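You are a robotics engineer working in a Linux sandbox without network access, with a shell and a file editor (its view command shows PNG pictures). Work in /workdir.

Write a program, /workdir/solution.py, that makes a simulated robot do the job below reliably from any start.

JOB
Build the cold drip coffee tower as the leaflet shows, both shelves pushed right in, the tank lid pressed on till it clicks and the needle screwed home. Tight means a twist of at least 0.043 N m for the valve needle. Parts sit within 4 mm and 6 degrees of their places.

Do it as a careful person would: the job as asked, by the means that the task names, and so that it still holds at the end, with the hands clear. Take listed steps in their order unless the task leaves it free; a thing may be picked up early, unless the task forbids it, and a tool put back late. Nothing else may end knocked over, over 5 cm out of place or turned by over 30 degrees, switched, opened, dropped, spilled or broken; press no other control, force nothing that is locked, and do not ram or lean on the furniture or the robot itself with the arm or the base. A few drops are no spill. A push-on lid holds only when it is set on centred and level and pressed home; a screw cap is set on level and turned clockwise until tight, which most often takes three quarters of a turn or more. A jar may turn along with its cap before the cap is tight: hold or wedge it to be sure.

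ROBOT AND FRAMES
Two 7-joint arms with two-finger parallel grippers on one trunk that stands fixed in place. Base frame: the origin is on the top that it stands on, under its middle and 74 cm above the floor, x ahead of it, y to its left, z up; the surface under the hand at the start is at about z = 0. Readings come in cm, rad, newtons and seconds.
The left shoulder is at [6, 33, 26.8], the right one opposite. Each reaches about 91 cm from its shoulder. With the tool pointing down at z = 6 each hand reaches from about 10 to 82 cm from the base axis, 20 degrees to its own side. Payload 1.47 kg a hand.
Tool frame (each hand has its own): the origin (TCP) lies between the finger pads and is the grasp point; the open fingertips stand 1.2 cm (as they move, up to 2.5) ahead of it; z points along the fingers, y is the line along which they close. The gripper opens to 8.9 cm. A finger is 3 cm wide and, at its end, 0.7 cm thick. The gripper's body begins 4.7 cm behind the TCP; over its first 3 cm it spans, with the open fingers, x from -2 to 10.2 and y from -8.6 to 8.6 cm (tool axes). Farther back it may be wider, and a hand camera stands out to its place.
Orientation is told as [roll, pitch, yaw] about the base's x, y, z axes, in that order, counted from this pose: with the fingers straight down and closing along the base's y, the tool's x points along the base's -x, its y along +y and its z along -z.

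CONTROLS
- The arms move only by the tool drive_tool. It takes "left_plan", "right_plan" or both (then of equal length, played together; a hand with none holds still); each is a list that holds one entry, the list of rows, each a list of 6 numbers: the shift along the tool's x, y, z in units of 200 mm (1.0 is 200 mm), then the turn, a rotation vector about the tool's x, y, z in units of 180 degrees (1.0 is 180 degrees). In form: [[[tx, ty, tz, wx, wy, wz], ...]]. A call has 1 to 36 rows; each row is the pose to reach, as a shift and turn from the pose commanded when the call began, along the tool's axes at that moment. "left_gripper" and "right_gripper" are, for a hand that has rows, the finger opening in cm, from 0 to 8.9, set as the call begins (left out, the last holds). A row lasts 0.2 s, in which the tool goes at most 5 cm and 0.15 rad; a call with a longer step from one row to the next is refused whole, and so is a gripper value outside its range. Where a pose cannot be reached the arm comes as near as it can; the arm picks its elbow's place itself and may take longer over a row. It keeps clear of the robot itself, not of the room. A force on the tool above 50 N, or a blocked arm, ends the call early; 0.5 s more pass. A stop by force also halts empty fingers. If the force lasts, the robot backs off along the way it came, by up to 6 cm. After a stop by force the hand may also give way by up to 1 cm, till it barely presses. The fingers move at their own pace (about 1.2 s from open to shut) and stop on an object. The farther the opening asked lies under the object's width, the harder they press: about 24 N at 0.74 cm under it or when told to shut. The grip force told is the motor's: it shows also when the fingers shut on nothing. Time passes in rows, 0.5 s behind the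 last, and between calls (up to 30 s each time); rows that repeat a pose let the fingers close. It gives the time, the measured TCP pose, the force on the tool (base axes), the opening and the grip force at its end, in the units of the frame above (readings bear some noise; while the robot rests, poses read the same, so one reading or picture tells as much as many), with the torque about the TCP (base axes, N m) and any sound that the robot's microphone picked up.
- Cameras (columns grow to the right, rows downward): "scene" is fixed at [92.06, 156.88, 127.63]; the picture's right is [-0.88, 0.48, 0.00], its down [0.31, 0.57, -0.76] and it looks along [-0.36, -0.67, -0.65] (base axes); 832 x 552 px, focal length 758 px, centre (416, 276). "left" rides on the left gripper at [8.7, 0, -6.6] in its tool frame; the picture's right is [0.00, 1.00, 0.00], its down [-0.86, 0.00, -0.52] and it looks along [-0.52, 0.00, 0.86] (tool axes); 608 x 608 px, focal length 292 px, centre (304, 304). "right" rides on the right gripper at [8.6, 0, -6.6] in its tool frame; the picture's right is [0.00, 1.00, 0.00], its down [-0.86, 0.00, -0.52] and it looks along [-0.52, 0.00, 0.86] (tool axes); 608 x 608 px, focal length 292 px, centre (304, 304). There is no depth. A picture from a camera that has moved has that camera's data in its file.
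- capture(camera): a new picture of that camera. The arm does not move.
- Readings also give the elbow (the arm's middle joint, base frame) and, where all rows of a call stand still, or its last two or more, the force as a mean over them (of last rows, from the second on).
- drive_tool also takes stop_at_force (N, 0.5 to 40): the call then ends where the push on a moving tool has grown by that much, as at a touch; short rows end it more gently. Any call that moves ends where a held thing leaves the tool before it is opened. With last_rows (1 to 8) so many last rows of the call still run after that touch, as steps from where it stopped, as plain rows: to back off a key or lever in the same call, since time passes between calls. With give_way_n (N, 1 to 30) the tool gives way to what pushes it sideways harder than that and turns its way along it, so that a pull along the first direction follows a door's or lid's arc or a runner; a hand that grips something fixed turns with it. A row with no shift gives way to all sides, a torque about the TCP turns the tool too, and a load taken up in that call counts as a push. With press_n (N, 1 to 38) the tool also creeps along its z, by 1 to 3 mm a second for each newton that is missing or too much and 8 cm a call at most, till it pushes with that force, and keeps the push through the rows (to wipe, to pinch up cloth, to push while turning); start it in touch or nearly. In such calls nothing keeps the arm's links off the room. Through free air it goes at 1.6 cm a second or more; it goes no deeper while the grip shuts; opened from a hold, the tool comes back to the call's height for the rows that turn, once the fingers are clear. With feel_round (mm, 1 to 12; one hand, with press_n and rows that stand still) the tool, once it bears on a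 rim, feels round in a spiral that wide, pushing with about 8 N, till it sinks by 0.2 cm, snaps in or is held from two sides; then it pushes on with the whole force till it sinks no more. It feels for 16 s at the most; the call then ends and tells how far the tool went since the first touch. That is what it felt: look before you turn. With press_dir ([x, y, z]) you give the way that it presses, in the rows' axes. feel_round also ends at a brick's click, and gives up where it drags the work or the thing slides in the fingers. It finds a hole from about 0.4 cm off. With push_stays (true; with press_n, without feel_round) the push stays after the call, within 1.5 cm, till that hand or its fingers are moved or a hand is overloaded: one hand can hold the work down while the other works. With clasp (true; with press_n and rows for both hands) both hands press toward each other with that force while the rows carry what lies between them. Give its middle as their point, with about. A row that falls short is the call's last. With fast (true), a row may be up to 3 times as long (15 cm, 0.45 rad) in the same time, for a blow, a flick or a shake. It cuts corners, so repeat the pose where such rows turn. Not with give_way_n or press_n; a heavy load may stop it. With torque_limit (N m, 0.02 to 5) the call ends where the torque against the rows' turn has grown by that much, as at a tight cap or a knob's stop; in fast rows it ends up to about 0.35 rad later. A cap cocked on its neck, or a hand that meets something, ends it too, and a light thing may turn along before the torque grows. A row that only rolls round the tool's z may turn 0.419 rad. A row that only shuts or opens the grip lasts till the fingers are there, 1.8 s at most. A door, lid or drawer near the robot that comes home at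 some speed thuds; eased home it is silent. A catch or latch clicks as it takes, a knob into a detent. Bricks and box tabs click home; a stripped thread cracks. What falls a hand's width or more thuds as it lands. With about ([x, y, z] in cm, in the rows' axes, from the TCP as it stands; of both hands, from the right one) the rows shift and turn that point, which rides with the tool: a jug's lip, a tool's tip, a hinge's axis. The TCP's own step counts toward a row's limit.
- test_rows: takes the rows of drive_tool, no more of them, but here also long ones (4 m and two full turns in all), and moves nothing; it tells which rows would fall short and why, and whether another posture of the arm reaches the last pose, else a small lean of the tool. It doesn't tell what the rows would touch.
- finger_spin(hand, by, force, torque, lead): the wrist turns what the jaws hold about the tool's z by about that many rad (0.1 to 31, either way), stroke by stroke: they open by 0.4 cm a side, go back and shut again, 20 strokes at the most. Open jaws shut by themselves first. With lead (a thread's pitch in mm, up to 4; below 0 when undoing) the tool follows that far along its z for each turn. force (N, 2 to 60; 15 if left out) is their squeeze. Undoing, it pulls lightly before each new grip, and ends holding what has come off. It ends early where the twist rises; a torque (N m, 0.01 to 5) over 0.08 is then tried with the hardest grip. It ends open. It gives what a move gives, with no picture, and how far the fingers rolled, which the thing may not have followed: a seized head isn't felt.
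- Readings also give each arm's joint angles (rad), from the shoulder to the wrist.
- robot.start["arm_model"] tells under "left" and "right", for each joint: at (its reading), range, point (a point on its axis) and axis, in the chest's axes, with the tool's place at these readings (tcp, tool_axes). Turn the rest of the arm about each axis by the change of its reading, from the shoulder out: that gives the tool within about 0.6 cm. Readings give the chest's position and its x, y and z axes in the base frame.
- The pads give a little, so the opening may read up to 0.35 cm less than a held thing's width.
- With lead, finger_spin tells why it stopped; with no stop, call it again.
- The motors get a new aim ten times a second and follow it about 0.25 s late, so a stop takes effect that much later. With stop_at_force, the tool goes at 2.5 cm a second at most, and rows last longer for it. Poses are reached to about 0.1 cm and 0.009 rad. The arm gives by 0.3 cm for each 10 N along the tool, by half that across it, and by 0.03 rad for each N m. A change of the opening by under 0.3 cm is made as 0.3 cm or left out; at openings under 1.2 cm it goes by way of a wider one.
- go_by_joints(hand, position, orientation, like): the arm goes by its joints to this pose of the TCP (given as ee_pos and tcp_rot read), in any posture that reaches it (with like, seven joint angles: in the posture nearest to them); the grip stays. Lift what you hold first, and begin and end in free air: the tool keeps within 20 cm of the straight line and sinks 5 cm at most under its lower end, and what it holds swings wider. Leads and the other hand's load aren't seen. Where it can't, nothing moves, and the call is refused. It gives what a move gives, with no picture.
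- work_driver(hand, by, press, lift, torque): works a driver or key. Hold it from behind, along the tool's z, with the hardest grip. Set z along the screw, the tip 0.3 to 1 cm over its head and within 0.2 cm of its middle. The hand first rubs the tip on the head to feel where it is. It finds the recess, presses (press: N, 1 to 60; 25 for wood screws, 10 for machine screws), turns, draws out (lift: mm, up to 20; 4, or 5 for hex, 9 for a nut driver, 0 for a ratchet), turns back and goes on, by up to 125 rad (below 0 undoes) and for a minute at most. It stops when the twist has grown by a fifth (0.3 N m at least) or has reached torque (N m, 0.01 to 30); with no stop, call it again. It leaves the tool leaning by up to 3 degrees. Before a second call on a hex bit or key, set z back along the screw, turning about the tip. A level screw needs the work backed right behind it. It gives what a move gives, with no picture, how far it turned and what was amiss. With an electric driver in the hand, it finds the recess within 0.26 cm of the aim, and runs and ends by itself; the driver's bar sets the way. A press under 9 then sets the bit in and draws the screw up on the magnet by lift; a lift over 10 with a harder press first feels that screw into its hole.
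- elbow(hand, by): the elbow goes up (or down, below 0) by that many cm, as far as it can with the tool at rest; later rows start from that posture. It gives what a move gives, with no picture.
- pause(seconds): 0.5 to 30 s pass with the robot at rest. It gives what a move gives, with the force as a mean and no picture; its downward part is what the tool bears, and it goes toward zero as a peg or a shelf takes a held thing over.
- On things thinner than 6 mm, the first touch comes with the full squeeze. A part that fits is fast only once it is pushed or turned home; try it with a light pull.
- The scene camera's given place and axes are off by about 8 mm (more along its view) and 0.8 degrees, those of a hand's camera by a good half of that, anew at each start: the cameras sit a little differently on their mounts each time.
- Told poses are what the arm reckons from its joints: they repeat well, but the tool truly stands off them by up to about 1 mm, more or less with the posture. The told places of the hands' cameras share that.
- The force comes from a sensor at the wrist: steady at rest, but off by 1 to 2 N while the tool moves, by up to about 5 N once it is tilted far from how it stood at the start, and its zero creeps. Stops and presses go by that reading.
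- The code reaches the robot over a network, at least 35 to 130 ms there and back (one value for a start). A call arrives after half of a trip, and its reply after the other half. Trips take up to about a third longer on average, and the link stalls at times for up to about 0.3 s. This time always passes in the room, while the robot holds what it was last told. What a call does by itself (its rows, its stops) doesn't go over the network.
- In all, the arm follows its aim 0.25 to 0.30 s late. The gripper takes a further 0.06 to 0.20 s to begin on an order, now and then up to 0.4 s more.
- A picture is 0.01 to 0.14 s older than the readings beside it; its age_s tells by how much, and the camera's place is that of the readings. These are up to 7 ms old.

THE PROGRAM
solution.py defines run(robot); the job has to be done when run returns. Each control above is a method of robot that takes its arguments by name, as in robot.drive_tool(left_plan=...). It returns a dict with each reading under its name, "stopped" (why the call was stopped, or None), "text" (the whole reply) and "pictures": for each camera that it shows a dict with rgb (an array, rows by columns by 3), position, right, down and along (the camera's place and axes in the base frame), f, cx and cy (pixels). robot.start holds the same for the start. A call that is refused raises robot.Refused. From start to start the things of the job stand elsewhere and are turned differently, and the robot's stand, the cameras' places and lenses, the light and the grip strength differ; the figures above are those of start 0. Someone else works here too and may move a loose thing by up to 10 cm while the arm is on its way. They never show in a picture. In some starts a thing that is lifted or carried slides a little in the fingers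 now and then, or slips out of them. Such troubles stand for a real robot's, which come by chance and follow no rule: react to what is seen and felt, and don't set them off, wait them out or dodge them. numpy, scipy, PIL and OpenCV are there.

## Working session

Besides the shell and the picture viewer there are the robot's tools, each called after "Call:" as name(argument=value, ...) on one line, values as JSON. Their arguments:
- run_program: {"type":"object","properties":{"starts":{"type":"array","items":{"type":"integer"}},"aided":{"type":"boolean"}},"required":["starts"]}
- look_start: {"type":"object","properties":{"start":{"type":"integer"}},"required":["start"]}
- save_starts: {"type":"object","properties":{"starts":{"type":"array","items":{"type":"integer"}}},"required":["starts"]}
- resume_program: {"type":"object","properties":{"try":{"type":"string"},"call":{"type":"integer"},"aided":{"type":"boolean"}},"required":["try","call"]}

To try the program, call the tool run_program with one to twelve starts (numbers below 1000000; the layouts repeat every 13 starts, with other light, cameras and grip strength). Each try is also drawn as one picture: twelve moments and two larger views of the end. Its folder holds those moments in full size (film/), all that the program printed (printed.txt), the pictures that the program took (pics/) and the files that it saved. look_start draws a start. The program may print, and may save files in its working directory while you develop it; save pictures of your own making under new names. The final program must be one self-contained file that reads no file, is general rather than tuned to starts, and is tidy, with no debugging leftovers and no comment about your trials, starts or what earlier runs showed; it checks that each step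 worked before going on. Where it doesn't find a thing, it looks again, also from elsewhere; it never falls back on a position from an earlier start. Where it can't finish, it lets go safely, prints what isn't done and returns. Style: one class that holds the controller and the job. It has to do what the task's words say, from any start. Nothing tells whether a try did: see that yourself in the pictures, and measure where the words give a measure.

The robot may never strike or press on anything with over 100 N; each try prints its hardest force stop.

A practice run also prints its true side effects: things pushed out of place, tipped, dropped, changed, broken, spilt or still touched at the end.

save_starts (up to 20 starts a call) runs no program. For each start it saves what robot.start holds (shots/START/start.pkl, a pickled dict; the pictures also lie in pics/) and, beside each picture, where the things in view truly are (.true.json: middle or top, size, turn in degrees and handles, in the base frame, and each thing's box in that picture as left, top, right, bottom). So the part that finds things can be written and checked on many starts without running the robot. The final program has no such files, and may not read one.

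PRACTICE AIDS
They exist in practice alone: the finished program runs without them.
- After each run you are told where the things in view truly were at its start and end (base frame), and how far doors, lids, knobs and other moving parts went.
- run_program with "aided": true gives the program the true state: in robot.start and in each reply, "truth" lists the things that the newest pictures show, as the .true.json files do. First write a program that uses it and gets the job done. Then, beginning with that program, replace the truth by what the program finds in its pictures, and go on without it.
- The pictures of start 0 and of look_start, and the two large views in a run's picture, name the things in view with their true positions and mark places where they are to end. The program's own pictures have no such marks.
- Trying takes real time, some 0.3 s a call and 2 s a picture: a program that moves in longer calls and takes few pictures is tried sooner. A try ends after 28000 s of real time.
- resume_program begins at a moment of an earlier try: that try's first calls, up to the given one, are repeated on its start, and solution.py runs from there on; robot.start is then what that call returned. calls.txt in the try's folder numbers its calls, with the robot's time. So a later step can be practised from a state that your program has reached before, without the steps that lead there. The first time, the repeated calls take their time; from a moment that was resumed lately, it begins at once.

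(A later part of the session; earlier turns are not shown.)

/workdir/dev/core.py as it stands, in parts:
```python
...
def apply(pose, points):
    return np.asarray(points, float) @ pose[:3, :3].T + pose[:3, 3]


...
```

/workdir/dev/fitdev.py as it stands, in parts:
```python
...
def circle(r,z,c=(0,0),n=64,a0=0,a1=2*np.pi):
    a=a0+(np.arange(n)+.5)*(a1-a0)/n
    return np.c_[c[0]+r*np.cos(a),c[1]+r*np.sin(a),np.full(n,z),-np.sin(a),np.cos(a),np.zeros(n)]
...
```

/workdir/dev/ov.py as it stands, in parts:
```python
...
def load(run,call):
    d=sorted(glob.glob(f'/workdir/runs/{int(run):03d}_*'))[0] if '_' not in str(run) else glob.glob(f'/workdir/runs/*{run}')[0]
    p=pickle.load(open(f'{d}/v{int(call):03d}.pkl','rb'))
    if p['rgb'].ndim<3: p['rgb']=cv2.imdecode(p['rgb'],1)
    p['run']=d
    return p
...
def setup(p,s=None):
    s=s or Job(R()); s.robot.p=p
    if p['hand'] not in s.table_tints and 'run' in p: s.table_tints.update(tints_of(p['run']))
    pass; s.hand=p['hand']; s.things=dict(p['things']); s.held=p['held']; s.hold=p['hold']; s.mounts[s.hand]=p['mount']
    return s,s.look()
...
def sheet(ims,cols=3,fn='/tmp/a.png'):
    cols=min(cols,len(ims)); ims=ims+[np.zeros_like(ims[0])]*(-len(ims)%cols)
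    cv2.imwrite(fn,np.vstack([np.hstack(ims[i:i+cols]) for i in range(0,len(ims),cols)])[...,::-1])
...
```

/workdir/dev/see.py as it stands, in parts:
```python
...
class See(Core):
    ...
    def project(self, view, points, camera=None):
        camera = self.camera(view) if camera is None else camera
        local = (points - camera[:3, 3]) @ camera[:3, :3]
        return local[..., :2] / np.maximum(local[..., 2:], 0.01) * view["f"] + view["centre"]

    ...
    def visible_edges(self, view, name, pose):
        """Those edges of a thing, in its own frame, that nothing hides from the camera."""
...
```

Call:
run_program(starts=[70,84,89,90,91,92,93,94], aided=true)

```text
start 70: the program ran to its end; ended at 1149 s after 676 calls; force stops 0; side effects: none; picture: runs/055_start70/film.png
truly, at the start (base frame, cm): slate base middle [37.0, 19.4, 1.3], turned 48.0 degrees; slotted upright middle [8.2, 7.1, 12.8], turned 15.0 degrees; slotted shelf middle [42.5, 0.4, 0.5], turned 120.0 degrees; slotted upright middle [13.5, 8.5, 12.8], turned 15.0 degrees; slotted shelf middle [25.7, -11.2, 0.5], turned -133.0 degrees; coffee carafe middle [51.1, 35.5, 3.6], turned 137.0 degrees; funnel ring middle [48.4, 12.4, 0.9], turned -51.0 degrees; rubber collar middle [22.4, 27.2, 0.9], turned 14.0 degrees; brew glass middle [60.2, 14.7, 3.1], turned 30.0 degrees; coffee basket middle [61.1, 27.8, 2.0], turned -34.0 degrees; shower plate middle [71.8, 24.5, 1.2], turned -67.0 degrees; drip nozzle middle [52.2, 24.6, 1.2], turned -46.0 degrees; water tank middle [55.7, 49.6, 3.6], turned -139.0 degrees; tank lid middle [73.6, 36.6, 0.8], turned 77.0 degrees; valve needle middle [16.6, -5.2, 0.8], turned 116.0 degrees; leaflet middle [43.2, 63.6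, 13.3], turned 43.0 degrees
truly, at the end (base frame, cm): slate base middle [37.0, 19.4, 1.3], turned 48.0 degrees; slotted upright middle [33.5, 15.6, 13.2], turned 48.0 degrees; slotted shelf middle [38.1, 18.3, 11.1], turned 47.0 degrees; slotted upright middle [40.4, 23.3, 13.2], turned 48.0 degrees; slotted shelf middle [38.1, 18.4, 22.7], turned 48.0 degrees; coffee carafe middle [37.0, 19.4, 4.4], turned 94.0 degrees; funnel ring middle [37.0, 19.5, 8.2], turned -5.0 degrees; rubber collar middle [37.0, 19.4, 11.7], turned 26.0 degrees; brew glass middle [37.0, 19.5, 14.0], turned -163.0 degrees; coffee basket middle [37.0, 19.4, 16.1], turned -133.0 degrees; shower plate middle [37.0, 19.4, 18.7], turned -77.0 degrees; drip nozzle middle [36.9, 19.4, 23.2], turned 105.0 degrees; water tank middle [37.0, 19.4, 26.8], turned -102.0 degrees; tank lid middle [36.9, 19.4, 30.7], turned 143.0 degrees; valve needle middle [36.9, 19.4, 28.8], turned 117.0 degrees; leaflet middle [43.2, 63.6, 13.3], turned 43.0 degrees
#0 SLIPS {'basket': 'carry', 'lid': 'lift'}
#144 first upright: something is in its way
#293 INJECT basket [59.08 26.38 14.51 y-2.4 t0.5]
#294 !! drive_tool heard: thud
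#294 LOST basket [58.66 26.10 15.04 y-2.4 t0.4]
#294 basket: it slipped out of the fingers
#385 LOST nozzle [52.27 24.61 2.54 y0.0 t0.1]
#386 CALL drive_tool it slipped out of the fingers
#386 nozzle: it slipped out of the fingers
#456 INJECT lid [73.61 36.46 5.43 y-0.1 t0.0]
#457 LOST lid [74.01 36.64 5.91 y-0.1 t0.0]
#457 lid: it slipped out of the fingers
#674 The tower is built.
#676 DONE cpu 132 MB 368

start 84: the program ran to its end; ended at 1492 s after 850 calls; force stops 0; side effects: none; picture: runs/055_start84/film.png
truly, at the start (base frame, cm): slate base middle [22.2, -23.7, 1.3], turned -84.0 degrees; slotted upright middle [28.3, 10.7, 12.8], turned -61.0 degrees; slotted shelf middle [4.4, -18.2, 0.5], turned -86.0 degrees; slotted upright middle [31.0, 5.9, 12.8], turned -61.0 degrees; slotted shelf middle [11.3, 19.2, 0.5], turned -149.0 degrees; coffee carafe middle [4.1, -58.2, 3.6], turned 19.0 degrees; funnel ring middle [38.8, -24.6, 0.9], turned 72.0 degrees; rubber collar middle [18.8, -39.2, 0.9], turned 96.0 degrees; brew glass middle [33.8, -58.9, 3.1], turned 10.0 degrees; coffee basket middle [37.0, -44.0, 2.0], turned 46.0 degrees; shower plate middle [0.0, -46.4, 1.2], turned -73.0 degrees; drip nozzle middle [16.5, -48.1, 1.2], turned 74.0 degrees; water tank middle [21.5, -63.1, 3.6], turned 31.0 degrees; tank lid middle [18.7, -73.5, 0.8], turned 151.0 degrees; valve needle middle [16.1, 4.0, 0.8], turned -83.0 degrees; parts block middle [31.0, 5.9, 2.3], turned -61.0 degrees
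truly, at the end (base frame, cm): slate base middle [28.0, -14.6, 1.3], turned -84.0 degrees; slotted upright middle [28.4, -19.8, 13.2], turned 95.0 degrees; slotted shelf middle [29.6, -14.4, 11.1], turned 96.0 degrees; slotted upright middle [27.5, -9.4, 13.2], turned 95.0 degrees; slotted shelf middle [29.5, -14.4, 22.7], turned 95.0 degrees; coffee carafe middle [28.0, -14.7, 4.4], turned -155.0 degrees; funnel ring middle [27.9, -14.7, 8.2], turned 105.0 degrees; coffee basket middle [28.0, -14.6, 16.1], turned 113.0 degrees; shower plate middle [28.1, -14.6, 18.7], turned -158.0 degrees; drip nozzle middle [27.9, -14.5, 23.2], turned -19.0 degrees; water tank middle [28.0, -14.5, 26.8], turned -14.0 degrees; tank lid middle [28.0, -14.5, 30.6], turned 82.0 degrees; valve needle middle [28.0, -14.5, 28.7], turned -102.0 degrees; leaflet middle [56.4, -40.7, 13.3], turned -95.0 degrees
#0 SLIPS {'lower shelf': 'carry', 'upper shelf': 'carry'}
#198 INJECT lower shelf [11.26 -11.38 12.76 y-57.2 t2.4]
#199 LOST lower shelf [10.73 -11.42 13.29 y-57.1 t2.2]
#199 lower shelf: it slipped out of the fingers
#276 collar: it needs another grip
#329 LOST glass [33.79 -58.90 9.01 y0.0 t0.2]
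#330 CALL drive_tool it slipped out of the fingers
#330 glass: it slipped out of the fingers
#491 upper shelf: it needs another grip
#492 INJECT upper shelf [23.91 15.83 11.51 y-152.2 t2.1]
#493 !! drive_tool heard: thud
#493 LOST upper shelf [24.23 16.21 12.02 y-152.2 t2.1]
#493 upper shelf: it slipped out of the fingers
#544 LOST nozzle [34.74 -28.63 26.53 y89.6 t0.6]
#545 CALL go_by_joints it slipped out of the fingers
#545 nozzle: it slipped out of the fingers
#669 lid: it does not go in
#847 The tower is built.
#850 DONE cpu 191 MB 341

start 89: the program ran to its end; ended at 512 s after 250 calls; force stops 0; side effects: tower upright1 is still touched; picture: runs/055_start89/film.png
truly, at the start (base frame, cm): slate base middle [42.8, 25.9, 1.3], turned 28.0 degrees; slotted upright middle [21.1, 6.5, 12.8], turned 53.0 degrees; slotted shelf middle [46.0, 5.6, 0.5], turned 55.0 degrees; slotted upright middle [24.5, 10.9, 12.8], turned 53.0 degrees; slotted shelf middle [32.1, -6.4, 0.5], turned -58.0 degrees; coffee carafe middle [43.5, 54.7, 3.6], turned -103.0 degrees; funnel ring middle [55.9, 17.2, 0.9], turned 85.0 degrees; rubber collar middle [64.1, 29.1, 0.9], turned -46.0 degrees; brew glass middle [34.0, 40.6, 3.1], turned -137.0 degrees; coffee basket middle [47.4, 45.0, 2.0], turned 146.0 degrees; shower plate middle [55.4, 36.5, 1.2], turned 31.0 degrees; drip nozzle middle [58.5, 47.4, 1.2], turned -81.0 degrees; water tank middle [69.7, 57.6, 3.6], turned -50.0 degrees; tank lid middle [75.6, 52.5, 0.8], turned 133.0 degrees; valve needle middle [28.0, 35.4, 0.8], turned 77.0 degrees; leaflet middle [24.4, 65.1, 13.3], turned 55.0 degrees
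truly, at the end (base frame, cm): slate base middle [42.8, 25.9, 1.3], turned 28.0 degrees; slotted upright middle [21.1, 6.5, 12.8], turned 53.0 degrees; slotted shelf middle [46.0, 5.6, 0.5], turned 55.0 degrees; slotted upright middle [30.2, 61.1, 40.4], turned -87.0 degrees; slotted shelf middle [32.1, -6.4, 0.5], turned -58.0 degrees; coffee carafe middle [42.7, 25.8, 4.4], turned -137.0 degrees; funnel ring middle [42.7, 25.8, 8.2], turned 80.0 degrees; rubber collar middle [64.1, 29.1, 0.9], turned -46.0 degrees; brew glass middle [34.0, 40.6, 3.1], turned -137.0 degrees; coffee basket middle [47.4, 45.0, 2.0], turned 146.0 degrees; shower plate middle [55.4, 36.5, 1.2], turned 31.0 degrees; drip nozzle middle [58.5, 47.4, 1.2], turned -81.0 degrees; water tank middle [69.7, 57.6, 3.6], turned -50.0 degrees; tank lid middle [75.6, 52.5, 0.8], turned 133.0 degrees; valve needle middle [28.0, 35.4, 0.8], turned 77.0 degrees; leaflet middle [24.4, 65.1, 13.3], turned 55.0 degrees
#0 SLIPS {'collar': 'carry', 'first upright': 'lift'}
#124 INJECT first upright [24.43 10.95 7.82 y52.6 t0.1]
#125 LOST first upright [24.08 10.60 8.29 y52.6 t0.0]
#125 first upright: it slipped out of the fingers
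#173 first upright: it does not sit in the fingers as it should
#181 first upright: it does not sit in the fingers as it should
#188 first upright: it does not sit in the fingers as it should
#191 first upright: it does not sit in the fingers as it should
#198 first upright: it does not sit in the fingers as it should
#204 first upright: it does not sit in the fingers as it should
#207 first upright: it does not sit in the fingers as it should
#215 first upright: it does not sit in the fingers as it should
#222 first upright: it does not sit in the fingers as it should
#225 first upright: it does not sit in the fingers as it should
#233 first upright: it does not sit in the fingers as it should
#240 first upright: it does not sit in the fingers as it should
#241 Not finished: the first upright is not in its place. Parts not in place: first upright, second upright, lower shelf, collar, glass, basket, plate, upper shelf, nozzl
#248 clearing away: it does not sit in the fingers as it should
#250 DONE cpu 197 MB 389

start 90: the program ran to its end; ended at 716 s after 270 calls; force stops 0; side effects: tower upright0 is still touched; picture: runs/055_start90/film.png
truly, at the start (base frame, cm): slate base middle [38.3, 18.9, 1.3], turned -142.0 degrees; slotted upright middle [8.8, 9.6, 12.8], turned 13.0 degrees; slotted shelf middle [38.5, -4.4, 0.5], turned -40.0 degrees; slotted upright middle [14.1, 10.8, 12.8], turned 13.0 degrees; slotted shelf middle [18.7, -11.0, 0.5], turned 44.0 degrees; coffee carafe middle [52.2, 14.4, 3.6], turned 121.0 degrees; funnel ring middle [50.2, 3.4, 0.9], turned 147.0 degrees; rubber collar middle [66.3, 11.2, 0.9], turned -42.0 degrees; brew glass middle [51.0, 30.7, 3.1], turned 149.0 degrees; coffee basket middle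 [61.6, 20.8, 2.0], turned 138.0 degrees; shower plate middle [54.7, 43.7, 1.2], turned 173.0 degrees; drip nozzle middle [78.9, 34.0, 1.2], turned 44.0 degrees; water tank middle [62.4, 47.8, 3.6], turned 39.0 degrees; tank lid middle [71.6, 42.0, 0.8], turned -139.0 degrees; valve needle middle [25.0, 2.1, 0.8], turned -66.0 degrees; leaflet middle [29.4, 56.6, 13.3], turned 58.0 degrees
truly, at the end (base frame, cm): slate base middle [38.3, 18.9, 1.3], turned -142.0 degrees; slotted upright middle [28.0, 59.0, 37.8], turned -19.0 degrees; slotted shelf middle [38.5, -4.4, 0.5], turned -40.0 degrees; slotted upright middle [42.3, 22.1, 13.2], turned 39.0 degrees; slotted shelf middle [18.8, -10.9, 0.5], turned 46.0 degrees; coffee carafe middle [38.3, 18.9, 4.4], turned 99.0 degrees; funnel ring middle [38.3, 18.9, 8.2], turned 127.0 degrees; rubber collar middle [66.3, 11.2, 0.9], turned -42.0 degrees; brew glass middle [51.0, 30.7, 3.1], turned 149.0 degrees; coffee basket middle [61.6, 20.8, 2.0], turned 138.0 degrees; shower plate middle [54.7, 43.7, 1.2], turned 173.0 degrees; drip nozzle middle [78.9, 34.0, 1.2], turned 44.0 degrees; water tank middle [62.4, 47.8, 3.6], turned 39.0 degrees; tank lid middle [71.6, 42.0, 0.8], turned -139.0 degrees; valve needle middle [25.0, 2.1, 0.8], turned -66.0 degrees; leaflet middle [29.4, 56.6, 13.3], turned 58.0 degrees
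#0 SLIPS {'ring': 'carry', 'second upright': 'carry'}
#86 INJECT ring [43.04 9.65 11.08 y5.7 t0.5]
#87 !! drive_tool heard: thud
#87 LOST ring [43.02 9.20 11.59 y5.7 t0.5]
#87 ring: it slipped out of the fingers
#155 INJECT second upright [15.81 6.85 9.20 y18.6 t0.7]
#156 !! drive_tool heard: thud
#156 LOST second upright [15.33 6.93 9.62 y18.6 t0.6]
#156 second upright: it slipped out of the fingers
#181 second upright: it does not sit in the fingers as it should
#189 second upright: it does not sit in the fingers as it should
#197 second upright: it does not sit in the fingers as it should
#200 second upright: it does not sit in the fingers as it should
#209 second upright: it does not sit in the fingers as it should
#218 second upright: it does not sit in the fingers as it should
#221 second upright: it does not sit in the fingers as it should
#229 second upright: it does not sit in the fingers as it should
#237 second upright: it does not sit in the fingers as it should
#240 second upright: it does not sit in the fingers as it should
#249 second upright: it does not sit in the fingers as it should
#257 second upright: it does not sit in the fingers as it should
#258 Not finished: the second upright is not in its place. Parts not in place: second upright, lower shelf, collar, glass, basket, plate, upper shelf, nozzle, tank, lid, 
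#266 clearing away: it does not sit in the fingers as it should
#270 DONE cpu 503 MB 348

start 91: the program ran to its end; ended at 747 s after 505 calls; force stops 0; side effects: none; picture: runs/055_start91/film.png
truly, at the start (base frame, cm): slate base middle [20.0, 25.8, 1.3], turned -92.0 degrees; slotted upright middle [28.9, 1.5, 12.8], turned 91.0 degrees; slotted shelf middle [48.6, 20.1, 0.5], turned -153.0 degrees; slotted upright middle [28.8, 7.0, 12.8], turned 91.0 degrees; slotted shelf middle [40.4, -15.5, 0.5], turned 134.0 degrees; coffee carafe middle [35.1, 24.4, 3.6], turned 93.0 degrees; funnel ring middle [33.9, 42.3, 0.9], turned -41.0 degrees; rubber collar middle [56.6, 40.7, 0.9], turned 6.0 degrees; brew glass middle [26.7, 70.5, 3.1], turned -81.0 degrees; coffee basket middle [30.4, 55.8, 2.0], turned 59.0 degrees; shower plate middle [43.4, 39.7, 1.2], turned -79.0 degrees; drip nozzle middle [46.0, 47.5, 1.2], turned 154.0 degrees; water tank middle [46.4, 72.7, 3.6], turned 1.0 degrees; tank lid middle [49.7, 60.0, 0.8], turned -100.0 degrees; valve needle middle [11.7, 11.0, 0.8], turned -144.0 degrees; parts block middle [28.8, 7.0, 2.3], turned 91.0 degrees
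truly, at the end (base frame, cm): slate base middle [34.9, 28.5, 1.3], turned -89.0 degrees; slotted upright middle [28.9, 1.5, 12.8], turned 91.0 degrees; slotted shelf middle [48.6, 20.1, 0.5], turned -153.0 degrees; slotted upright middle [28.8, 7.0, 12.8], turned 91.0 degrees; slotted shelf middle [40.4, -15.5, 0.5], turned 134.0 degrees; coffee carafe middle [35.0, 28.5, 4.4], turned -40.0 degrees; funnel ring middle [45.4, 0.6, 0.9], turned -39.0 degrees; rubber collar middle [56.6, 40.7, 0.9], turned 6.0 degrees; brew glass middle [26.7, 70.5, 3.1], turned -81.0 degrees; coffee basket middle [30.4, 55.8, 2.0], turned 59.0 degrees; shower plate middle [43.4, 39.7, 1.2], turned -79.0 degrees; drip nozzle middle [46.0, 47.5, 1.2], turned 154.0 degrees; water tank middle [46.4, 72.7, 3.6], turned 1.0 degrees; tank lid middle [49.7, 60.0, 0.8], turned -100.0 degrees; valve needle middle [11.7, 11.0, 0.8], turned -144.0 degrees; leaflet middle [3.4, 63.4, 13.3], turned 97.0 degrees
#0 SLIPS {'carafe': 'lift', 'first upright': 'lift'}
#55 INJECT carafe [35.20 24.71 4.70 y0.0 t0.1]
#56 LOST carafe [34.68 24.92 5.19 y0.1 t0.0]
#56 base: it slipped out of the fingers
#196 ring: it does not go in
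#226 ring: it does not go in
#271 ring: it does not go in
#301 ring: it does not go in
#346 ring: it does not go in
#376 ring: it does not go in
#421 ring: it does not go in
#451 ring: it does not go in
#495 ring: it does not go in
#497 Not finished: the ring is not in its place. Parts not in place: ring, first upright, second upright, lower shelf, collar, glass, basket, plate, upper shelf, nozzle, 
#505 DONE cpu 78 MB 358

start 92: the program ran to its end; ended at 2164 s after 779 calls; force stops 0; side effects: none; picture: runs/055_start92/film.png
truly, at the start (base frame, cm): slate base middle [24.9, 31.5, 1.3], turned 25.0 degrees; slotted upright middle [21.5, -4.2, 12.8], turned 94.0 degrees; slotted shelf middle [37.5, 10.2, 0.5], turned 79.0 degrees; slotted upright middle [21.1, 1.3, 12.8], turned 94.0 degrees; slotted shelf middle [39.8, -12.3, 0.5], turned 145.0 degrees; coffee carafe middle [42.0, 47.2, 3.6], turned -91.0 degrees; funnel ring middle [54.2, 8.1, 0.9], turned -158.0 degrees; rubber collar middle [53.0, 56.1, 0.9], turned 90.0 degrees; brew glass middle [25.2, 47.5, 3.1], turned 45.0 degrees; coffee basket middle [50.2, 23.9, 2.0], turned -178.0 degrees; shower plate middle [50.5, 65.0, 1.2], turned -103.0 degrees; drip nozzle middle [47.2, 39.7, 1.2], turned -88.0 degrees; water tank middle [27.9, 69.9, 3.6], turned 172.0 degrees; tank lid middle [39.4, 64.2, 0.8], turned -151.0 degrees; valve needle middle [23.9, 17.3, 0.8], turned 4.0 degrees; parts block middle [21.1, 1.3, 2.3], turned 94.0 degrees
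truly, at the end (base frame, cm): slate base middle [36.9, 30.0, 1.3], turned 25.0 degrees; slotted upright middle [23.0, 0.6, 14.5], turned 131.0 degrees; slotted shelf middle [37.5, 10.2, 0.5], turned 79.0 degrees; slotted upright middle [41.6, 32.3, 13.2], turned 25.0 degrees; slotted shelf middle [39.8, -12.3, 0.5], turned 145.0 degrees; coffee carafe middle [36.9, 30.1, 4.4], turned -125.0 degrees; funnel ring middle [36.9, 30.0, 8.2], turned -133.0 degrees; rubber collar middle [53.0, 56.1, 0.9], turned 90.0 degrees; brew glass middle [25.2, 47.5, 3.1], turned 45.0 degrees; coffee basket middle [50.2, 23.9, 2.0], turned -178.0 degrees; shower plate middle [50.5, 65.0, 1.2], turned -103.0 degrees; drip nozzle middle [47.2, 39.7, 1.2], turned -88.0 degrees; water tank middle [27.9, 69.9, 3.6], turned 172.0 degrees; tank lid middle [39.4, 64.2, 0.8], turned -151.0 degrees; valve needle middle [23.9, 17.3, 0.8], turned 4.0 degrees; leaflet middle [9.1, 66.0, 13.3], turned 90.0 degrees
#0 SLIPS {'needle': 'carry', 'second upright': 'carry'}
#184 INJECT second upright [23.27 0.76 9.90 y131.0 t0.3]
#185 LOST second upright [23.38 0.29 10.42 y131.0 t0.3]
#185 second upright: it slipped out of the fingers
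#249 second upright: the second upright is nowhere to be seen
#331 second upright: the second upright is nowhere to be seen
#401 second upright: the second upright is nowhere to be seen
#484 second upright: the second upright is nowhere to be seen
#558 second upright: the second upright is nowhere to be seen
#631 second upright: the second upright is nowhere to be seen
#708 second upright: the second upright is nowhere to be seen
#778 second upright: the second upright is nowhere to be seen
#778 Not finished: the second upright is not in its place. Parts not in place: second upright, lower shelf, collar, glass, basket, plate, upper shelf, nozzle, tank, lid, 
#779 DONE cpu 1193 MB 313

start 93: the program ran to its end; ended at 1288 s after 737 calls; force stops 0; side effects: none; picture: runs/055_start93/film.png
truly, at the start (base frame, cm): slate base middle [30.6, 20.1, 1.3], turned 2.0 degrees; slotted upright middle [29.4, -2.9, 12.8], turned 110.0 degrees; slotted shelf middle [49.6, 17.3, 0.5], turned 8.0 degrees; slotted upright middle [27.6, 2.3, 12.8], turned 110.0 degrees; slotted shelf middle [51.3, -6.6, 0.5], turned 118.0 degrees; coffee carafe middle [39.0, 75.4, 3.6], turned 79.0 degrees; funnel ring middle [39.4, 47.5, 0.9], turned 169.0 degrees; rubber collar middle [51.3, 42.2, 0.9], turned 56.0 degrees; brew glass middle [47.1, 30.2, 3.1], turned 164.0 degrees; coffee basket middle [26.7, 33.0, 2.0], turned -71.0 degrees; shower plate middle [41.1, 39.5, 1.2], turned -30.0 degrees; drip nozzle middle [55.6, 30.1, 1.2], turned -18.0 degrees; water tank middle [30.2, 58.6, 3.6], turned 75.0 degrees; tank lid middle [52.7, 65.9, 0.8], turned -63.0 degrees; valve needle middle [36.5, 30.6, 0.8], turned 2.0 degrees; leaflet middle [11.0,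 64.6, 13.3], turned 84.0 degrees
truly, at the end (base frame, cm): slate base middle [30.6, 20.1, 1.3], turned 2.0 degrees; slotted upright middle [25.4, 20.0, 13.2], turned 2.0 degrees; slotted shelf middle [30.6, 18.6, 11.1], turned 2.0 degrees; slotted upright middle [35.8, 20.3, 13.2], turned 2.0 degrees; slotted shelf middle [30.7, 18.5, 22.7], turned 2.0 degrees; coffee carafe middle [30.5, 20.1, 4.4], turned -9.0 degrees; funnel ring middle [30.5, 20.0, 8.2], turned 111.0 degrees; rubber collar middle [30.6, 20.2, 11.7], turned -94.0 degrees; brew glass middle [30.6, 20.2, 14.0], turned 106.0 degrees; coffee basket middle [30.6, 20.2, 16.1], turned -45.0 degrees; shower plate middle [30.6, 20.1, 18.7], turned 81.0 degrees; drip nozzle middle [30.7, 20.2, 23.2], turned -170.0 degrees; water tank middle [30.8, 20.2, 26.8], turned 174.0 degrees; tank lid middle [30.8, 20.2, 30.6], turned 176.0 degrees; valve needle middle [30.8, 20.2, 28.7], turned 169.0 degrees; leaflet middle [11.0, 64.6, 13.3], turned 84.0 degrees
#0 SLIPS {'plate': 'lift', 'lid': 'lift'}
#188 second upright: it does not sit right
#208 second upright: it does not sit right
#366 INJECT plate [41.02 39.55 7.41 y0.0 t0.0]
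#367 LOST plate [41.50 39.73 7.91 y0.0 t0.0]
#367 plate: it slipped out of the fingers
#495 INJECT lid [52.73 65.97 5.77 y0.0 t0.0]
#496 LOST lid [52.73 65.46 6.19 y0.0 t0.0]
#496 lid: it slipped out of the fingers
#734 The tower is built.
#737 DONE cpu 127 MB 380

start 94: the program ran to its end; ended at 599 s after 355 calls; force stops 0; side effects: none; picture: runs/055_start94/film.png
truly, at the start (base frame, cm): slate base middle [24.1, 24.6, 1.3], turned 40.0 degrees; slotted upright middle [19.3, -3.9, 12.8], turned 69.0 degrees; slotted shelf middle [48.3, 13.9, 0.5], turned 8.0 degrees; slotted upright middle [21.3, 1.2, 12.8], turned 69.0 degrees; slotted shelf middle [35.2, -16.5, 0.5], turned 163.0 degrees; coffee carafe middle [30.4, 43.7, 3.6], turned -33.0 degrees; funnel ring middle [46.8, 40.3, 0.9], turned 170.0 degrees; rubber collar middle [40.2, 56.0, 0.9], turned -9.0 degrees; brew glass middle [53.5, 51.8, 3.1], turned -137.0 degrees; coffee basket middle [25.1, 54.2, 2.0], turned -32.0 degrees; shower plate middle [42.5, 23.9, 1.2], turned 1.0 degrees; drip nozzle middle [40.3, 64.4, 1.2], turned -174.0 degrees; water tank middle [27.5, 65.5, 3.6], turned -89.0 degrees; tank lid middle [54.9, 64.6, 0.8], turned -177.0 degrees; valve needle middle [20.4, 41.7, 0.8], turned 144.0 degrees; parts block middle [21.3, 1.2, 2.3], turned 69.0 degrees
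truly, at the end (base frame, cm): slate base middle [39.0, 29.0, 1.3], turned 40.0 degrees; slotted upright middle [35.0, 25.6, 13.2], turned 40.0 degrees; slotted shelf middle [48.3, 13.9, 0.5], turned 8.0 degrees; slotted upright middle [43.0, 32.3, 13.2], turned 40.0 degrees; slotted shelf middle [40.0, 27.7, 11.1], turned 40.0 degrees; coffee carafe middle [39.0, 29.0, 4.4], turned -83.0 degrees; funnel ring middle [39.0, 29.0, 8.2], turned -180.0 degrees; rubber collar middle [38.9, 29.0, 11.7], turned -86.0 degrees; brew glass middle [38.9, 29.1, 14.0], turned -155.0 degrees; coffee basket middle [39.1, 28.7, 18.2], turned -116.0 degrees; shower plate middle [39.1, 1.1, 1.2], turned 0.0 degrees; drip nozzle middle [40.3, 64.4, 1.2], turned -174.0 degrees; water tank middle [27.5, 65.5, 3.6], turned -89.0 degrees; tank lid middle [54.9, 64.6, 0.8], turned -177.0 degrees; valve needle middle [20.4, 41.7, 0.8], turned 144.0 degrees; leaflet middle [3.9, 64.3, 13.3], turned 83.0 degrees
#0 SLIPS {'upper shelf': 'lift', 'tank': 'carry'}
#286 LOST basket [38.83 29.06 20.21 y-49.8 t0.1]
#287 CALL drive_tool it slipped out of the fingers
#287 basket: it slipped out of the fingers
#331 basket: no free posture reaches there
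#336 basket: no free posture reaches there
#337 basket: no free posture reaches there
#338 basket: no free posture reaches there
#341 basket: no free posture reaches there
#342 basket: no free posture reaches there
#343 basket: no free posture reaches there
#347 basket: no free posture reaches there
#348 basket: no free posture reaches there
#349 basket: no free posture reaches there
#353 basket: no free posture reaches there
#354 basket: no free posture reaches there
#354 Not finished: the basket is not in its place. Parts not in place: basket, plate, upper shelf, nozzle, tank, lid, needle.
#355 DONE cpu 105 MB 290
```

```bash
cd /workdir; grep -A42 "SAVED basket" runs/055_start94/log.txt | cut -c1-170; echo; grep -A28 "SAVED second" runs/055_start93/log.txt | cut -c1-190
```

```text
#270 SAVED basket 448.20
#274 refit basket 0.67 [ 0.02 -0.04  0.  ] [25.06 54.18 0.00 y0.0 t0.0]
#277 refit basket 0.58 [ 0.02 -0.05  0.  ] [25.08 54.12 0.00 y0.0 t0.0]
#278 grip basket 5.37 27.3 [-0.05  0.04  0.01]
#285    TRUE basket [43.5, 33.0] z[27.1, 31.2] y-85.0 t1
#285 hold basket 0.19 [0.25 0.02 0.  ] [-0.11 -0.    0.  ]
#285 hold basket 0.25 [ 0.22 -0.    0.2 ] [-0.03  1.38 -0.  ]
#285 hold basket 0.36 [-0.29 -0.02  0.91] [-0.04  4.18 -0.  ]
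#285 hold basket 0.61 [-0.18 -0.01  1.64] [-0.06 -1.83 -0.  ]
#285    belief [43.63 33.08 27.05 y-49.5 t1.8]
#285 refit glass 0.94 [0.03 0.02 0.  ] [38.87 29.02 11.07 y-19.6 t0.0]
#286 LOST basket [38.83 29.06 20.21 y-49.8 t0.1]
#287 CALL drive_tool it slipped out of the fingers
#287    from [ 0.56 -0.53 -0.34  2.2  -0.14  1.46 -2.17] to 0
#287 basket: it slipped out of the fingers
#297 berth basket 0.33 0.62 [39.05 28.77 14.20 y0.0 t0.0]
#297 berth basket 0.28 0.56 [39.37 28.92 17.19 y0.0 t0.0]
#297 berth basket 0.29 0.38 [39.33 29.34 17.17 y0.0 t0.0]
#297 berth basket 0.25 0.29 [38.59 29.68 17.17 y0.0 t0.0]
#297 berth basket 0.37 0.42 [38.56 29.00 17.02 y0.0 t0.0]
#297 berth basket 0.26 0.58 [38.55 28.16 17.09 y0.0 t0.0]
#297 berth basket 0.29 0.65 [39.26 28.15 17.15 y0.0 t0.0]
#297 berth basket 0.20 0.38 [40.92 29.02 17.22 y0.0 t0.0]
#297 berth basket 0.18 0.06 [39.98 31.23 17.12 y0.0 t0.0]
#297 berth basket 0.16 0.04 [37.63 31.11 17.23 y0.0 t0.0]
#297 berth basket 0.18 0.04 [36.60 29.26 17.23 y0.0 t0.0]
#297 berth basket 0.18 0.35 [37.89 27.22 17.13 y0.0 t0.0]
#297 berth basket 0.40 0.48 [39.97 27.45 17.18 y0.0 t0.0]
#299 recognise basket 0:0.18 78:0.26 180:0.21
#304 recognise basket 0:0.02 78:0.14 180:0.11
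#310 recognise basket 0:0.31 78:0.30 180:0.19
#310 recognise basket 0:0.32 78:0.00 180:0.00
#313 recognise basket 0:0.27 78:0.27 180:0.07
#316 recognise basket 0:0.00 78:0.19 180:0.05
#323 recognise basket 0:0.30 78:0.15 180:0.16
#330 recognise basket 0:0.06 78:0.07 180:0.05
#330 hunted basket [52.40 -57.13 0.00 y0.0 t0.0]
#330    TRUE basket [39.1, 28.7] z[14.4, 22.0] y-116.0 t35
#331 basket: no free posture reaches there
#336 basket: no free posture reaches there
#337 basket: no free posture reaches there
#338 basket: no free posture reaches there
#341 basket: no free posture reaches there

#166 SAVED second upright 286.90
#169 refit second upright 0.83 [-0.1   0.07  0.  ] [29.35 -2.87 0.60 y109.4 t0.0]
#172 grip second upright 1.2 28.2 [-0.02 -0.02 -0.01]
#178    TRUE upright [25.5, 19.8] z[5.6, 30.1] y2.0 t0 | upright [35.8, 20.2] z[0.9, 25.4] y2.0 t0
#178 hold second upright 0.81 [-0.06 -0.01 -0.  ] [-0.01  0.39 -0.04]
#178 hold second upright 0.81 [-0.06 -0.01 -0.  ] [-0.02  0.39 -0.05]
#178    belief [25.45 19.76 5.63 y2.0 t0.4]
#178 refit base 0.91 [-0.01  0.05  0.  ] [30.61 20.11 0.00 y2.0 t0.0]
#185 lowered (0, 0) 0.06 [-0.2 -0.2  0.3]
#188 refit second upright 0.85 [ 0.06 -0.1   0.39] [25.47 19.83 1.29 y1.8 t0.0]
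#188    TRUE upright [25.4, 19.9] z[0.9, 25.4] y2.0 t0 | upright [35.8, 20.2] z[0.9, 25.4] y2.0 t0
#188 second upright: it does not sit right
#191 refit second upright 0.85 [-0.   -0.01  0.02] [25.47 19.83 1.31 y2.0 t0.0]
#194 grip second upright 1.2 28.0 [-0.03 -0.01  0.03]
#198    TRUE upright [25.4, 20.1] z[5.2, 29.7] y2.0 t0 | upright [35.8, 20.2] z[0.9, 25.4] y2.0 t0
#198 hold second upright 0.81 [-0.03 -0.01 -0.  ] [ 0.03  0.06 -0.07]
#198 hold second upright 0.82 [-0.03 -0.01 -0.  ] [ 0.03  0.05 -0.07]
#198    belief [25.42 19.98 5.62 y2.0 t0.1]
#198 refit base 0.93 [-0.   -0.01  0.  ] [30.61 20.10 0.00 y2.1 t0.0]
#205 lowered (0, 0) 0.40 [ 0.1 -0.2  0.4]
#208 refit second upright 0.91 [ 0.02 -0.04  0.36] [25.43 19.87 1.26 y1.8 t0.0]
#208    TRUE upright [25.4, 19.9] z[0.9, 25.4] y2.0 t0 | upright [35.8, 20.2] z[0.9, 25.4] y2.0 t0
#208 second upright: it does not sit right
#211 refit second upright 0.85 [0.02 0.01 0.02] [25.45 19.88 1.28 y1.9 t0.0]
#214 grip second upright 1.2 28.2 [-0.01 -0.03 -0.04]
#218    TRUE upright [25.4, 20.0] z[5.2, 29.7] y2.0 t0 | upright [35.8, 20.2] z[0.9, 25.4] y2.0 t0
#218 hold second upright 0.83 [ 0.03 -0.01  0.  ] [-0.01 -0.12 -0.06]
#218 hold second upright 0.83 [ 0.03 -0.01  0.  ] [-0.01 -0.12 -0.06]
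#218    belief [25.43 19.89 5.62 y2.0 t0.1]
```

```bash
cd /workdir; grep -A48 "INJECT carafe" runs/055_start91/log.txt | cut -c1-150; echo; grep -A24 "INJECT first" runs/055_start89/log.txt | cut -c1-170
```

```text
#55 INJECT carafe [35.20 24.71 4.70 y0.0 t0.1]
#56 LOST carafe [34.68 24.92 5.19 y0.1 t0.0]
#56 base: it slipped out of the fingers
#61 recognise carafe 0:0.35 90:0.56 180:0.38
#67 recognise carafe 0:0.36 90:0.39 180:0.41
#72 recognise carafe 0:0.36 90:0.50 180:0.32
#78 recognise carafe 0:0.38 90:0.33 180:0.43
#80 recognise carafe 0:0.41 90:0.47 180:0.26
#86 recognise carafe 0:0.35 90:0.45 180:0.45
#86 hunted carafe [28.55 18.26 2.88 y24.2 t90.0]
#86    TRUE carafe [32.1, 19.9] z[-0.6, 6.3] y114.0 t90
#86 site [34.95 28.82  0.  ] ['carafe']
#90 refit carafe 0.33 [ 0.13 -0.2   0.  ] [28.68 18.07 2.88 y28.6 t90.0]
#93 grip carafe 5.66 26.3 [ 0.01  0.06 -0.  ]
#108 refit base 0.97 [0.16 0.3  0.  ] [20.12 26.12 0.00 y88.2 t0.0]
#111 refit base 0.86 [-0.04 -0.    0.  ] [20.08 26.12 0.00 y88.2 t0.0]
#112 grip base 3.5 27.1 [0.05 0.02 0.02]
#114 drag 0.12 0.30 [ 3.2  2.9 -9.5] False
#115 drag 0.25 0.21 [-0.3  2.1 -3.6] False
#116 drag 0.38 0.24 [ 0.2  2.7 -4.1] False
#117 drag 0.50 0.26 [-1.7  3.1 -1.3] False
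#118 drag 0.62 0.33 [ 0.3  3.  -4.7] False
#119 drag 0.75 0.34 [-1.2  2.8 -0.8] False
#120 drag 0.88 0.42 [-3.4  1.3  1. ] False
#121 drag 1.00 0.54 [-2.3  2.2  1.8] False
#124 refit base 0.96 [ 0.07 -0.31  0.  ] [35.03 28.82 0.00 y91.2 t0.0]
#136 search base 0.41 [34.59 28.72 0.00 y-88.6 t0.0]
#136 calibrated 0.91 [34.83 28.59 0.00 y-89.8 t0.0] [ 8.98 -0.3  -7.36]
#136 SAVED carafe 246.40
#139 refit carafe 0.57 [0.   0.07 0.  ] [41.96 4.39 0.00 y120.1 t0.0]
#142 refit carafe 0.49 [-0.04 -0.02  0.  ] [41.92 4.37 0.00 y120.1 t0.0]
#143 grip carafe 5.81 26.8 [0.1  0.04 0.07]
#147    TRUE carafe [34.8, 22.6] z[5.6, 12.8] y-41.0 t180
#147 hold carafe 0.56 [-0.02 -0.03  0.  ] [ 0.3  -0.02 -0.01]
#147 hold carafe 0.61 [-0.   -0.04  0.02] [ 0.22 -0.49 -0.  ]
#147 hold carafe 0.50 [-0.23 -0.01  0.51] [-0.08 -0.41  0.  ]
#147 hold carafe 0.29 [ 0.26 -0.03  1.62] [ 0.35 -3.95  0.01]
#147    belief [34.66 22.64 5.54 y150.2 t0.5]
#147 refit base 0.95 [-0.01  0.02  0.  ] [34.82 28.61 0.00 y90.2 t0.0]
#154 lowered (0, 0) -0.00 [-0.6 -0.1  0. ]
#158 refit carafe 0.60 [ 0.06 -0.01  0.03] [34.89 28.60 0.85 y150.3 t0.0]
#158    TRUE carafe [34.9, 28.5] z[0.8, 8.0] y-40.0 t180
#158 SAVED ring 286.10
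#161 refit ring 0.80 [0.03 0.04 0.  ] [33.75 42.34 0.00 y0.0 t0.0]
#164 refit ring 0.68 [-0.  -0.1  0. ] [33.75 42.24 0.00 y0.0 t0.0]
#164 flipped 0.39
#165 grip ring 5.66 26.2 [-0.04  0.11  0.05]
#170    TRUE ring [34.9, 22.5] z[11.1, 12.8] y-41.0 t0
#170 hold ring 0.62 [-0.   -0.04 -0.  ] [ 0.1  -0.02  0.01]

#124 INJECT first upright [24.43 10.95 7.82 y52.6 t0.1]
#125 LOST first upright [24.08 10.60 8.29 y52.6 t0.0]
#125 first upright: it slipped out of the fingers
#132 berth first upright 0.39 0.95 [24.35 10.66 0.57 y52.7 t0.0]
#132 berth first upright 0.39 0.93 [24.37 10.68 0.58 y-127.3 t0.0]
#134 recognise first upright 0:0.50 90:0.48 -90:0.40
#140 recognise first upright 0:0.34 90:0.50 -90:0.36
#140 hunted first upright [29.30 6.45 0.60 y128.7 t90.0]
#140    TRUE upright [21.1, 6.5] z[0.6, 25.1] y53.0 t0 | upright [21.6, 16.1] z[-0.1, 5.3] y-37.0 t99
#152 refit first upright 0.25 [-0.48  0.27  0.  ] [28.81 6.72 0.60 y127.9 t90.0]
#155 grip first upright 5.99 27.8 [0.02 0.   0.07]
#173    TRUE upright [21.1, 6.5] z[0.6, 25.1] y53.0 t0 | upright [46.0, 27.7] z[5.2, 29.7] y28.0 t2
#173 hold first upright 0.13 [-0.06 -0.    0.  ] [-0.02  0.59  0.14]
#173 hold first upright 0.26 [-0.07 -0.    0.  ] [ 0.21 -3.32  0.11]
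#173 first upright: it does not sit in the fingers as it should
#181    TRUE upright [21.1, 6.5] z[0.6, 25.1] y53.0 t0 | upright [25.5, 12.2] z[7.0, 31.6] y-128.0 t2
#181 hold first upright 0.13 [-0.2 -0.  -0. ] [ 0.09  0.85 -0.09]
#181 hold first upright 0.29 [-0.11 -0.   -0.  ] [ 0.17 -3.34 -0.12]
#181 first upright: it does not sit in the fingers as it should
#188    TRUE upright [21.1, 6.5] z[0.6, 25.1] y53.0 t0 | upright [46.0, 27.7] z[5.1, 29.6] y28.0 t2
#188 hold first upright 0.14 [-0.03 -0.    0.  ] [-0.12  0.3   0.15]
#188 hold first upright 0.27 [-0.04 -0.01  0.  ] [ 0.17 -3.64  0.17]
#188 first upright: it does not sit in the fingers as it should
#191    TRUE upright [21.1, 6.5] z[0.6, 25.1] y53.0 t0 | upright [46.0, 27.7] z[5.1, 29.7] y28.0 t2
#191 hold first upright 0.14 [-0.03  0.    0.  ] [-0.1   0.31  0.24]
```

```bash
cd /workdir; python3 - <<'EOF'
import glob,re,os
n=0
for d in sorted(glob.glob('runs/0[3-5]*')):
    f=d+'/log.txt'
    if not os.path.exists(f): continue
    L=open(f).read().split('\n'); inj=False; out=[]; picks=0
    for i,l in enumerate(L):
        if 'INJECT' in l: inj=True
        if re.match(r'#\d+ grip ',l): picks+=1; g=l
        if ' LOST ' in l:
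            if not inj: out.append('LOST '+l.split('LOST')[1].split('y')[0].strip()[:40]+f" +{int(l.split()[0][1:])-int(g.split()[0][1:])}")
            inj=False
        if 'belief' in l:
            H=[x for x in L[i-5:i] if re.match(r'#\d+ hold ',x) and x.split()[0]==l.split()[0]]
            P=[]
            for x in H:
                m=re.match(r'#\d+ hold (.*?) ([\d.]+) \[(.*?)\] \[(.*?)\]',x); P.append((float(m[2]),m[1],list(map(float,m[3].split())),list(map(float,m[4].split()))))
            if P:
                b=max(P)
                if b[0]>P[0][0]+.1 and (abs(b[2][2])>.3 or abs(b[3][1])>3) and b[0]>.45: out.append(f"slid {b[1]} z{b[2][2]} r{b[3][1]}")
        if 'felt' in l: out.append(l)
    if picks>3: n+=1
    if out: print(d[5:],picks,'|',' ; '.join(out))
print(n)
EOF
```

```text
036_start5 14 | slid first upright z0.49 r0.02
038_start21 13 | slid lid z0.47 r-5.01
048_start54 20 | slid carafe z0.42 r1.23 ; slid lower shelf z-0.02 r4.21
048_start55 19 | slid needle z0.23 r-3.39
048_start59 17 | slid needle z0.34 r0.42
050_start60 9 | LOST basket [63.27 42.24 8.60 +7 ; LOST carafe [74.72 28.82 9.38 +7 ; LOST tank [44.38 35.81 9.03 +1 ; LOST collar [45.57 43.10 8.17 +7 ; LOST first upright [65.46 38.85 7.81 +6
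050_start61 14 | LOST glass [33.60 53.50 9.15 +6 ; LOST carafe [29.78 62.07 9.38 +6 ; LOST basket [20.00 23.97 8.66 +8 ; LOST ring [19.91 33.93 10.20 +6 ; LOST first upright [28.02 49.77 7.84 +8
050_start62 12 | LOST glass [25.18 58.62 9.11 +6 ; LOST tank [38.02 63.14 9.36 +7 ; LOST carafe [37.71 42.55 9.33 +6 ; LOST first upright [38.55 5.96 7.84 +5
050_start63 11 | LOST tank [68.69 55.78 9.26 +6 ; LOST carafe [44.45 56.57 9.36 +7 ; LOST glass [35.28 38.49 9.11 +7 ; LOST nozzle [55.03 49.52 8.24 +7 ; LOST first upright [20.22 -9.29 7.84 +5
050_start64 9 | LOST basket [61.50 24.18 8.68 +6 ; LOST tank [61.35 49.57 9.46 +6 ; LOST ring [50.06 7.62 8.12 +6 ; LOST first upright [50.29 5.32 7.75 +5
050_start67 12 | LOST carafe [40.51 74.43 9.36 +6 ; LOST basket [25.20 30.24 8.73 +5 ; LOST tank [30.28 60.78 9.41 +6 ; LOST collar [53.57 38.58 8.15 +6 ; LOST first upright [14.95 -11.59 7.89 +5
053_start85 16 | LOST ring [55.93 4.93 2.99 +1 ; LOST lower shelf [18.85 -11.01 8.07 +1
053_start86 12 | LOST nozzle [38.34 19.38 28.57 +6
053_start87 17 | LOST tank [26.37 74.96 9.05 +1
055_start70 17 | #143 felt 0.76 ; LOST nozzle [52.27 24.61 2.54 +0 ; slid tank z0.38 r0.27
055_start84 22 | slid lower shelf z0.02 r4.52 ; LOST glass [33.79 -58.90 9.01 +1 ; LOST nozzle [34.74 -28.63 26.53 +4 ; slid lid z0.41 r-0.28
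055_start93 19 | slid plate z0.38 r0.63
055_start94 10 | slid basket z1.64 r-1.83 ; LOST basket [38.83 29.06 20.21 +8
70
```

```bash
cd /workdir; grep -A14 "INJECT second" runs/055_start90/log.txt | cut -c1-170; grep -h -E "refit (first|second) upright" runs/05[35]*/log.txt | awk '{gsub(/[\[\]]/," "); if ($11>0.7 && $11<1.6) printf "%s ", $8}'; echo; python3 dev/ov.py 055_start89 134 140:first_upright 152:first_upright 173:first_upright 2>&1 | tail -3
```

```text
#155 INJECT second upright [15.81 6.85 9.20 y18.6 t0.7]
#156 !! drive_tool heard: thud
#156 LOST second upright [15.33 6.93 9.62 y18.6 t0.6]
#156 second upright: it slipped out of the fingers
#162 berth second upright 0.34 0.98 [14.28 10.91 0.55 y12.8 t0.0]
#162 berth second upright 0.26 0.48 [8.51 9.81 0.59 y12.8 t0.0]
#164 recognise second upright 0:0.35 90:0.70 -90:0.55
#167 recognise second upright 0:0.27 90:0.66 -90:0.55
#167 hunted second upright [18.85 0.56 0.60 y-70.5 t90.0]
#167    TRUE upright [22.9, -10.7] z[1.0, 2.2] y150.0 t90 | upright [42.3, 22.1] z[0.9, 25.4] y39.0 t0
#172 refit second upright 0.30 [-0.32  0.09  0.  ] [18.54 0.65 0.60 y-70.5 t90.0]
#175 grip second upright 6.0 27.4 [-0.01  0.02 -0.05]
#181    TRUE upright [33.4, 15.1] z[5.3, 29.9] y38.0 t1 | upright [42.3, 22.1] z[0.9, 25.4] y39.0 t0
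#181 hold second upright 0.24 [-0.12 -0.01 -0.  ] [ 0.03 -0.84  0.22]
#181 hold second upright 0.25 [-0.31  0.    0.  ] [-0.15 -3.12  0.46]
0.02 0.2 0.33 0.26 0.28 0.29 0.03 0.27 0.28 0.12 0.13 0.33 0.19 0.2 0.13 0.09 0.17 0.25 0.23 0.13 0.11 0.31 0.09 0.3 0.25 0.18 0.28 0.39 0.02 0.36 0.02 0.33 0.27 0.3 
    ims.append(crop(s,v,p,[(n,v['tool']@s.hold if n==s.held else s.things[n]) for n in names],dots=len(r)<2))
                                                                 ~~~~~~~~^^^
KeyError: 'first upright'
```

```bash
cd /workdir; cat > /tmp/t2.py <<'EOF'
import sys; sys.path.insert(0,'/workdir/dev')
from ov import *
ims=[]
for run,c,n in (('055_start89',134,None),('055_start89',152,'first upright'),('055_start89',173,'first upright'),('055_start90',164,None),('055_start90',172,'second upright'),('055_start90',181,'second upright')):
    p=load(run,c); s,v=setup(p)
    im=np.ascontiguousarray(p['rgb']).copy()
    if n:
        T=v['tool']@s.hold if n==s.held else s.things[n]
        for x,y in s.project(v,apply(T,s.visible_edges(v,n,T)[::3,:3])): cv2.circle(im,(int(x),int(y)),1,(255,0,0),-1)
    ims.append(im)
sheet(ims)
EOF
python3 /tmp/t2.py
```

```text
(no output)
```

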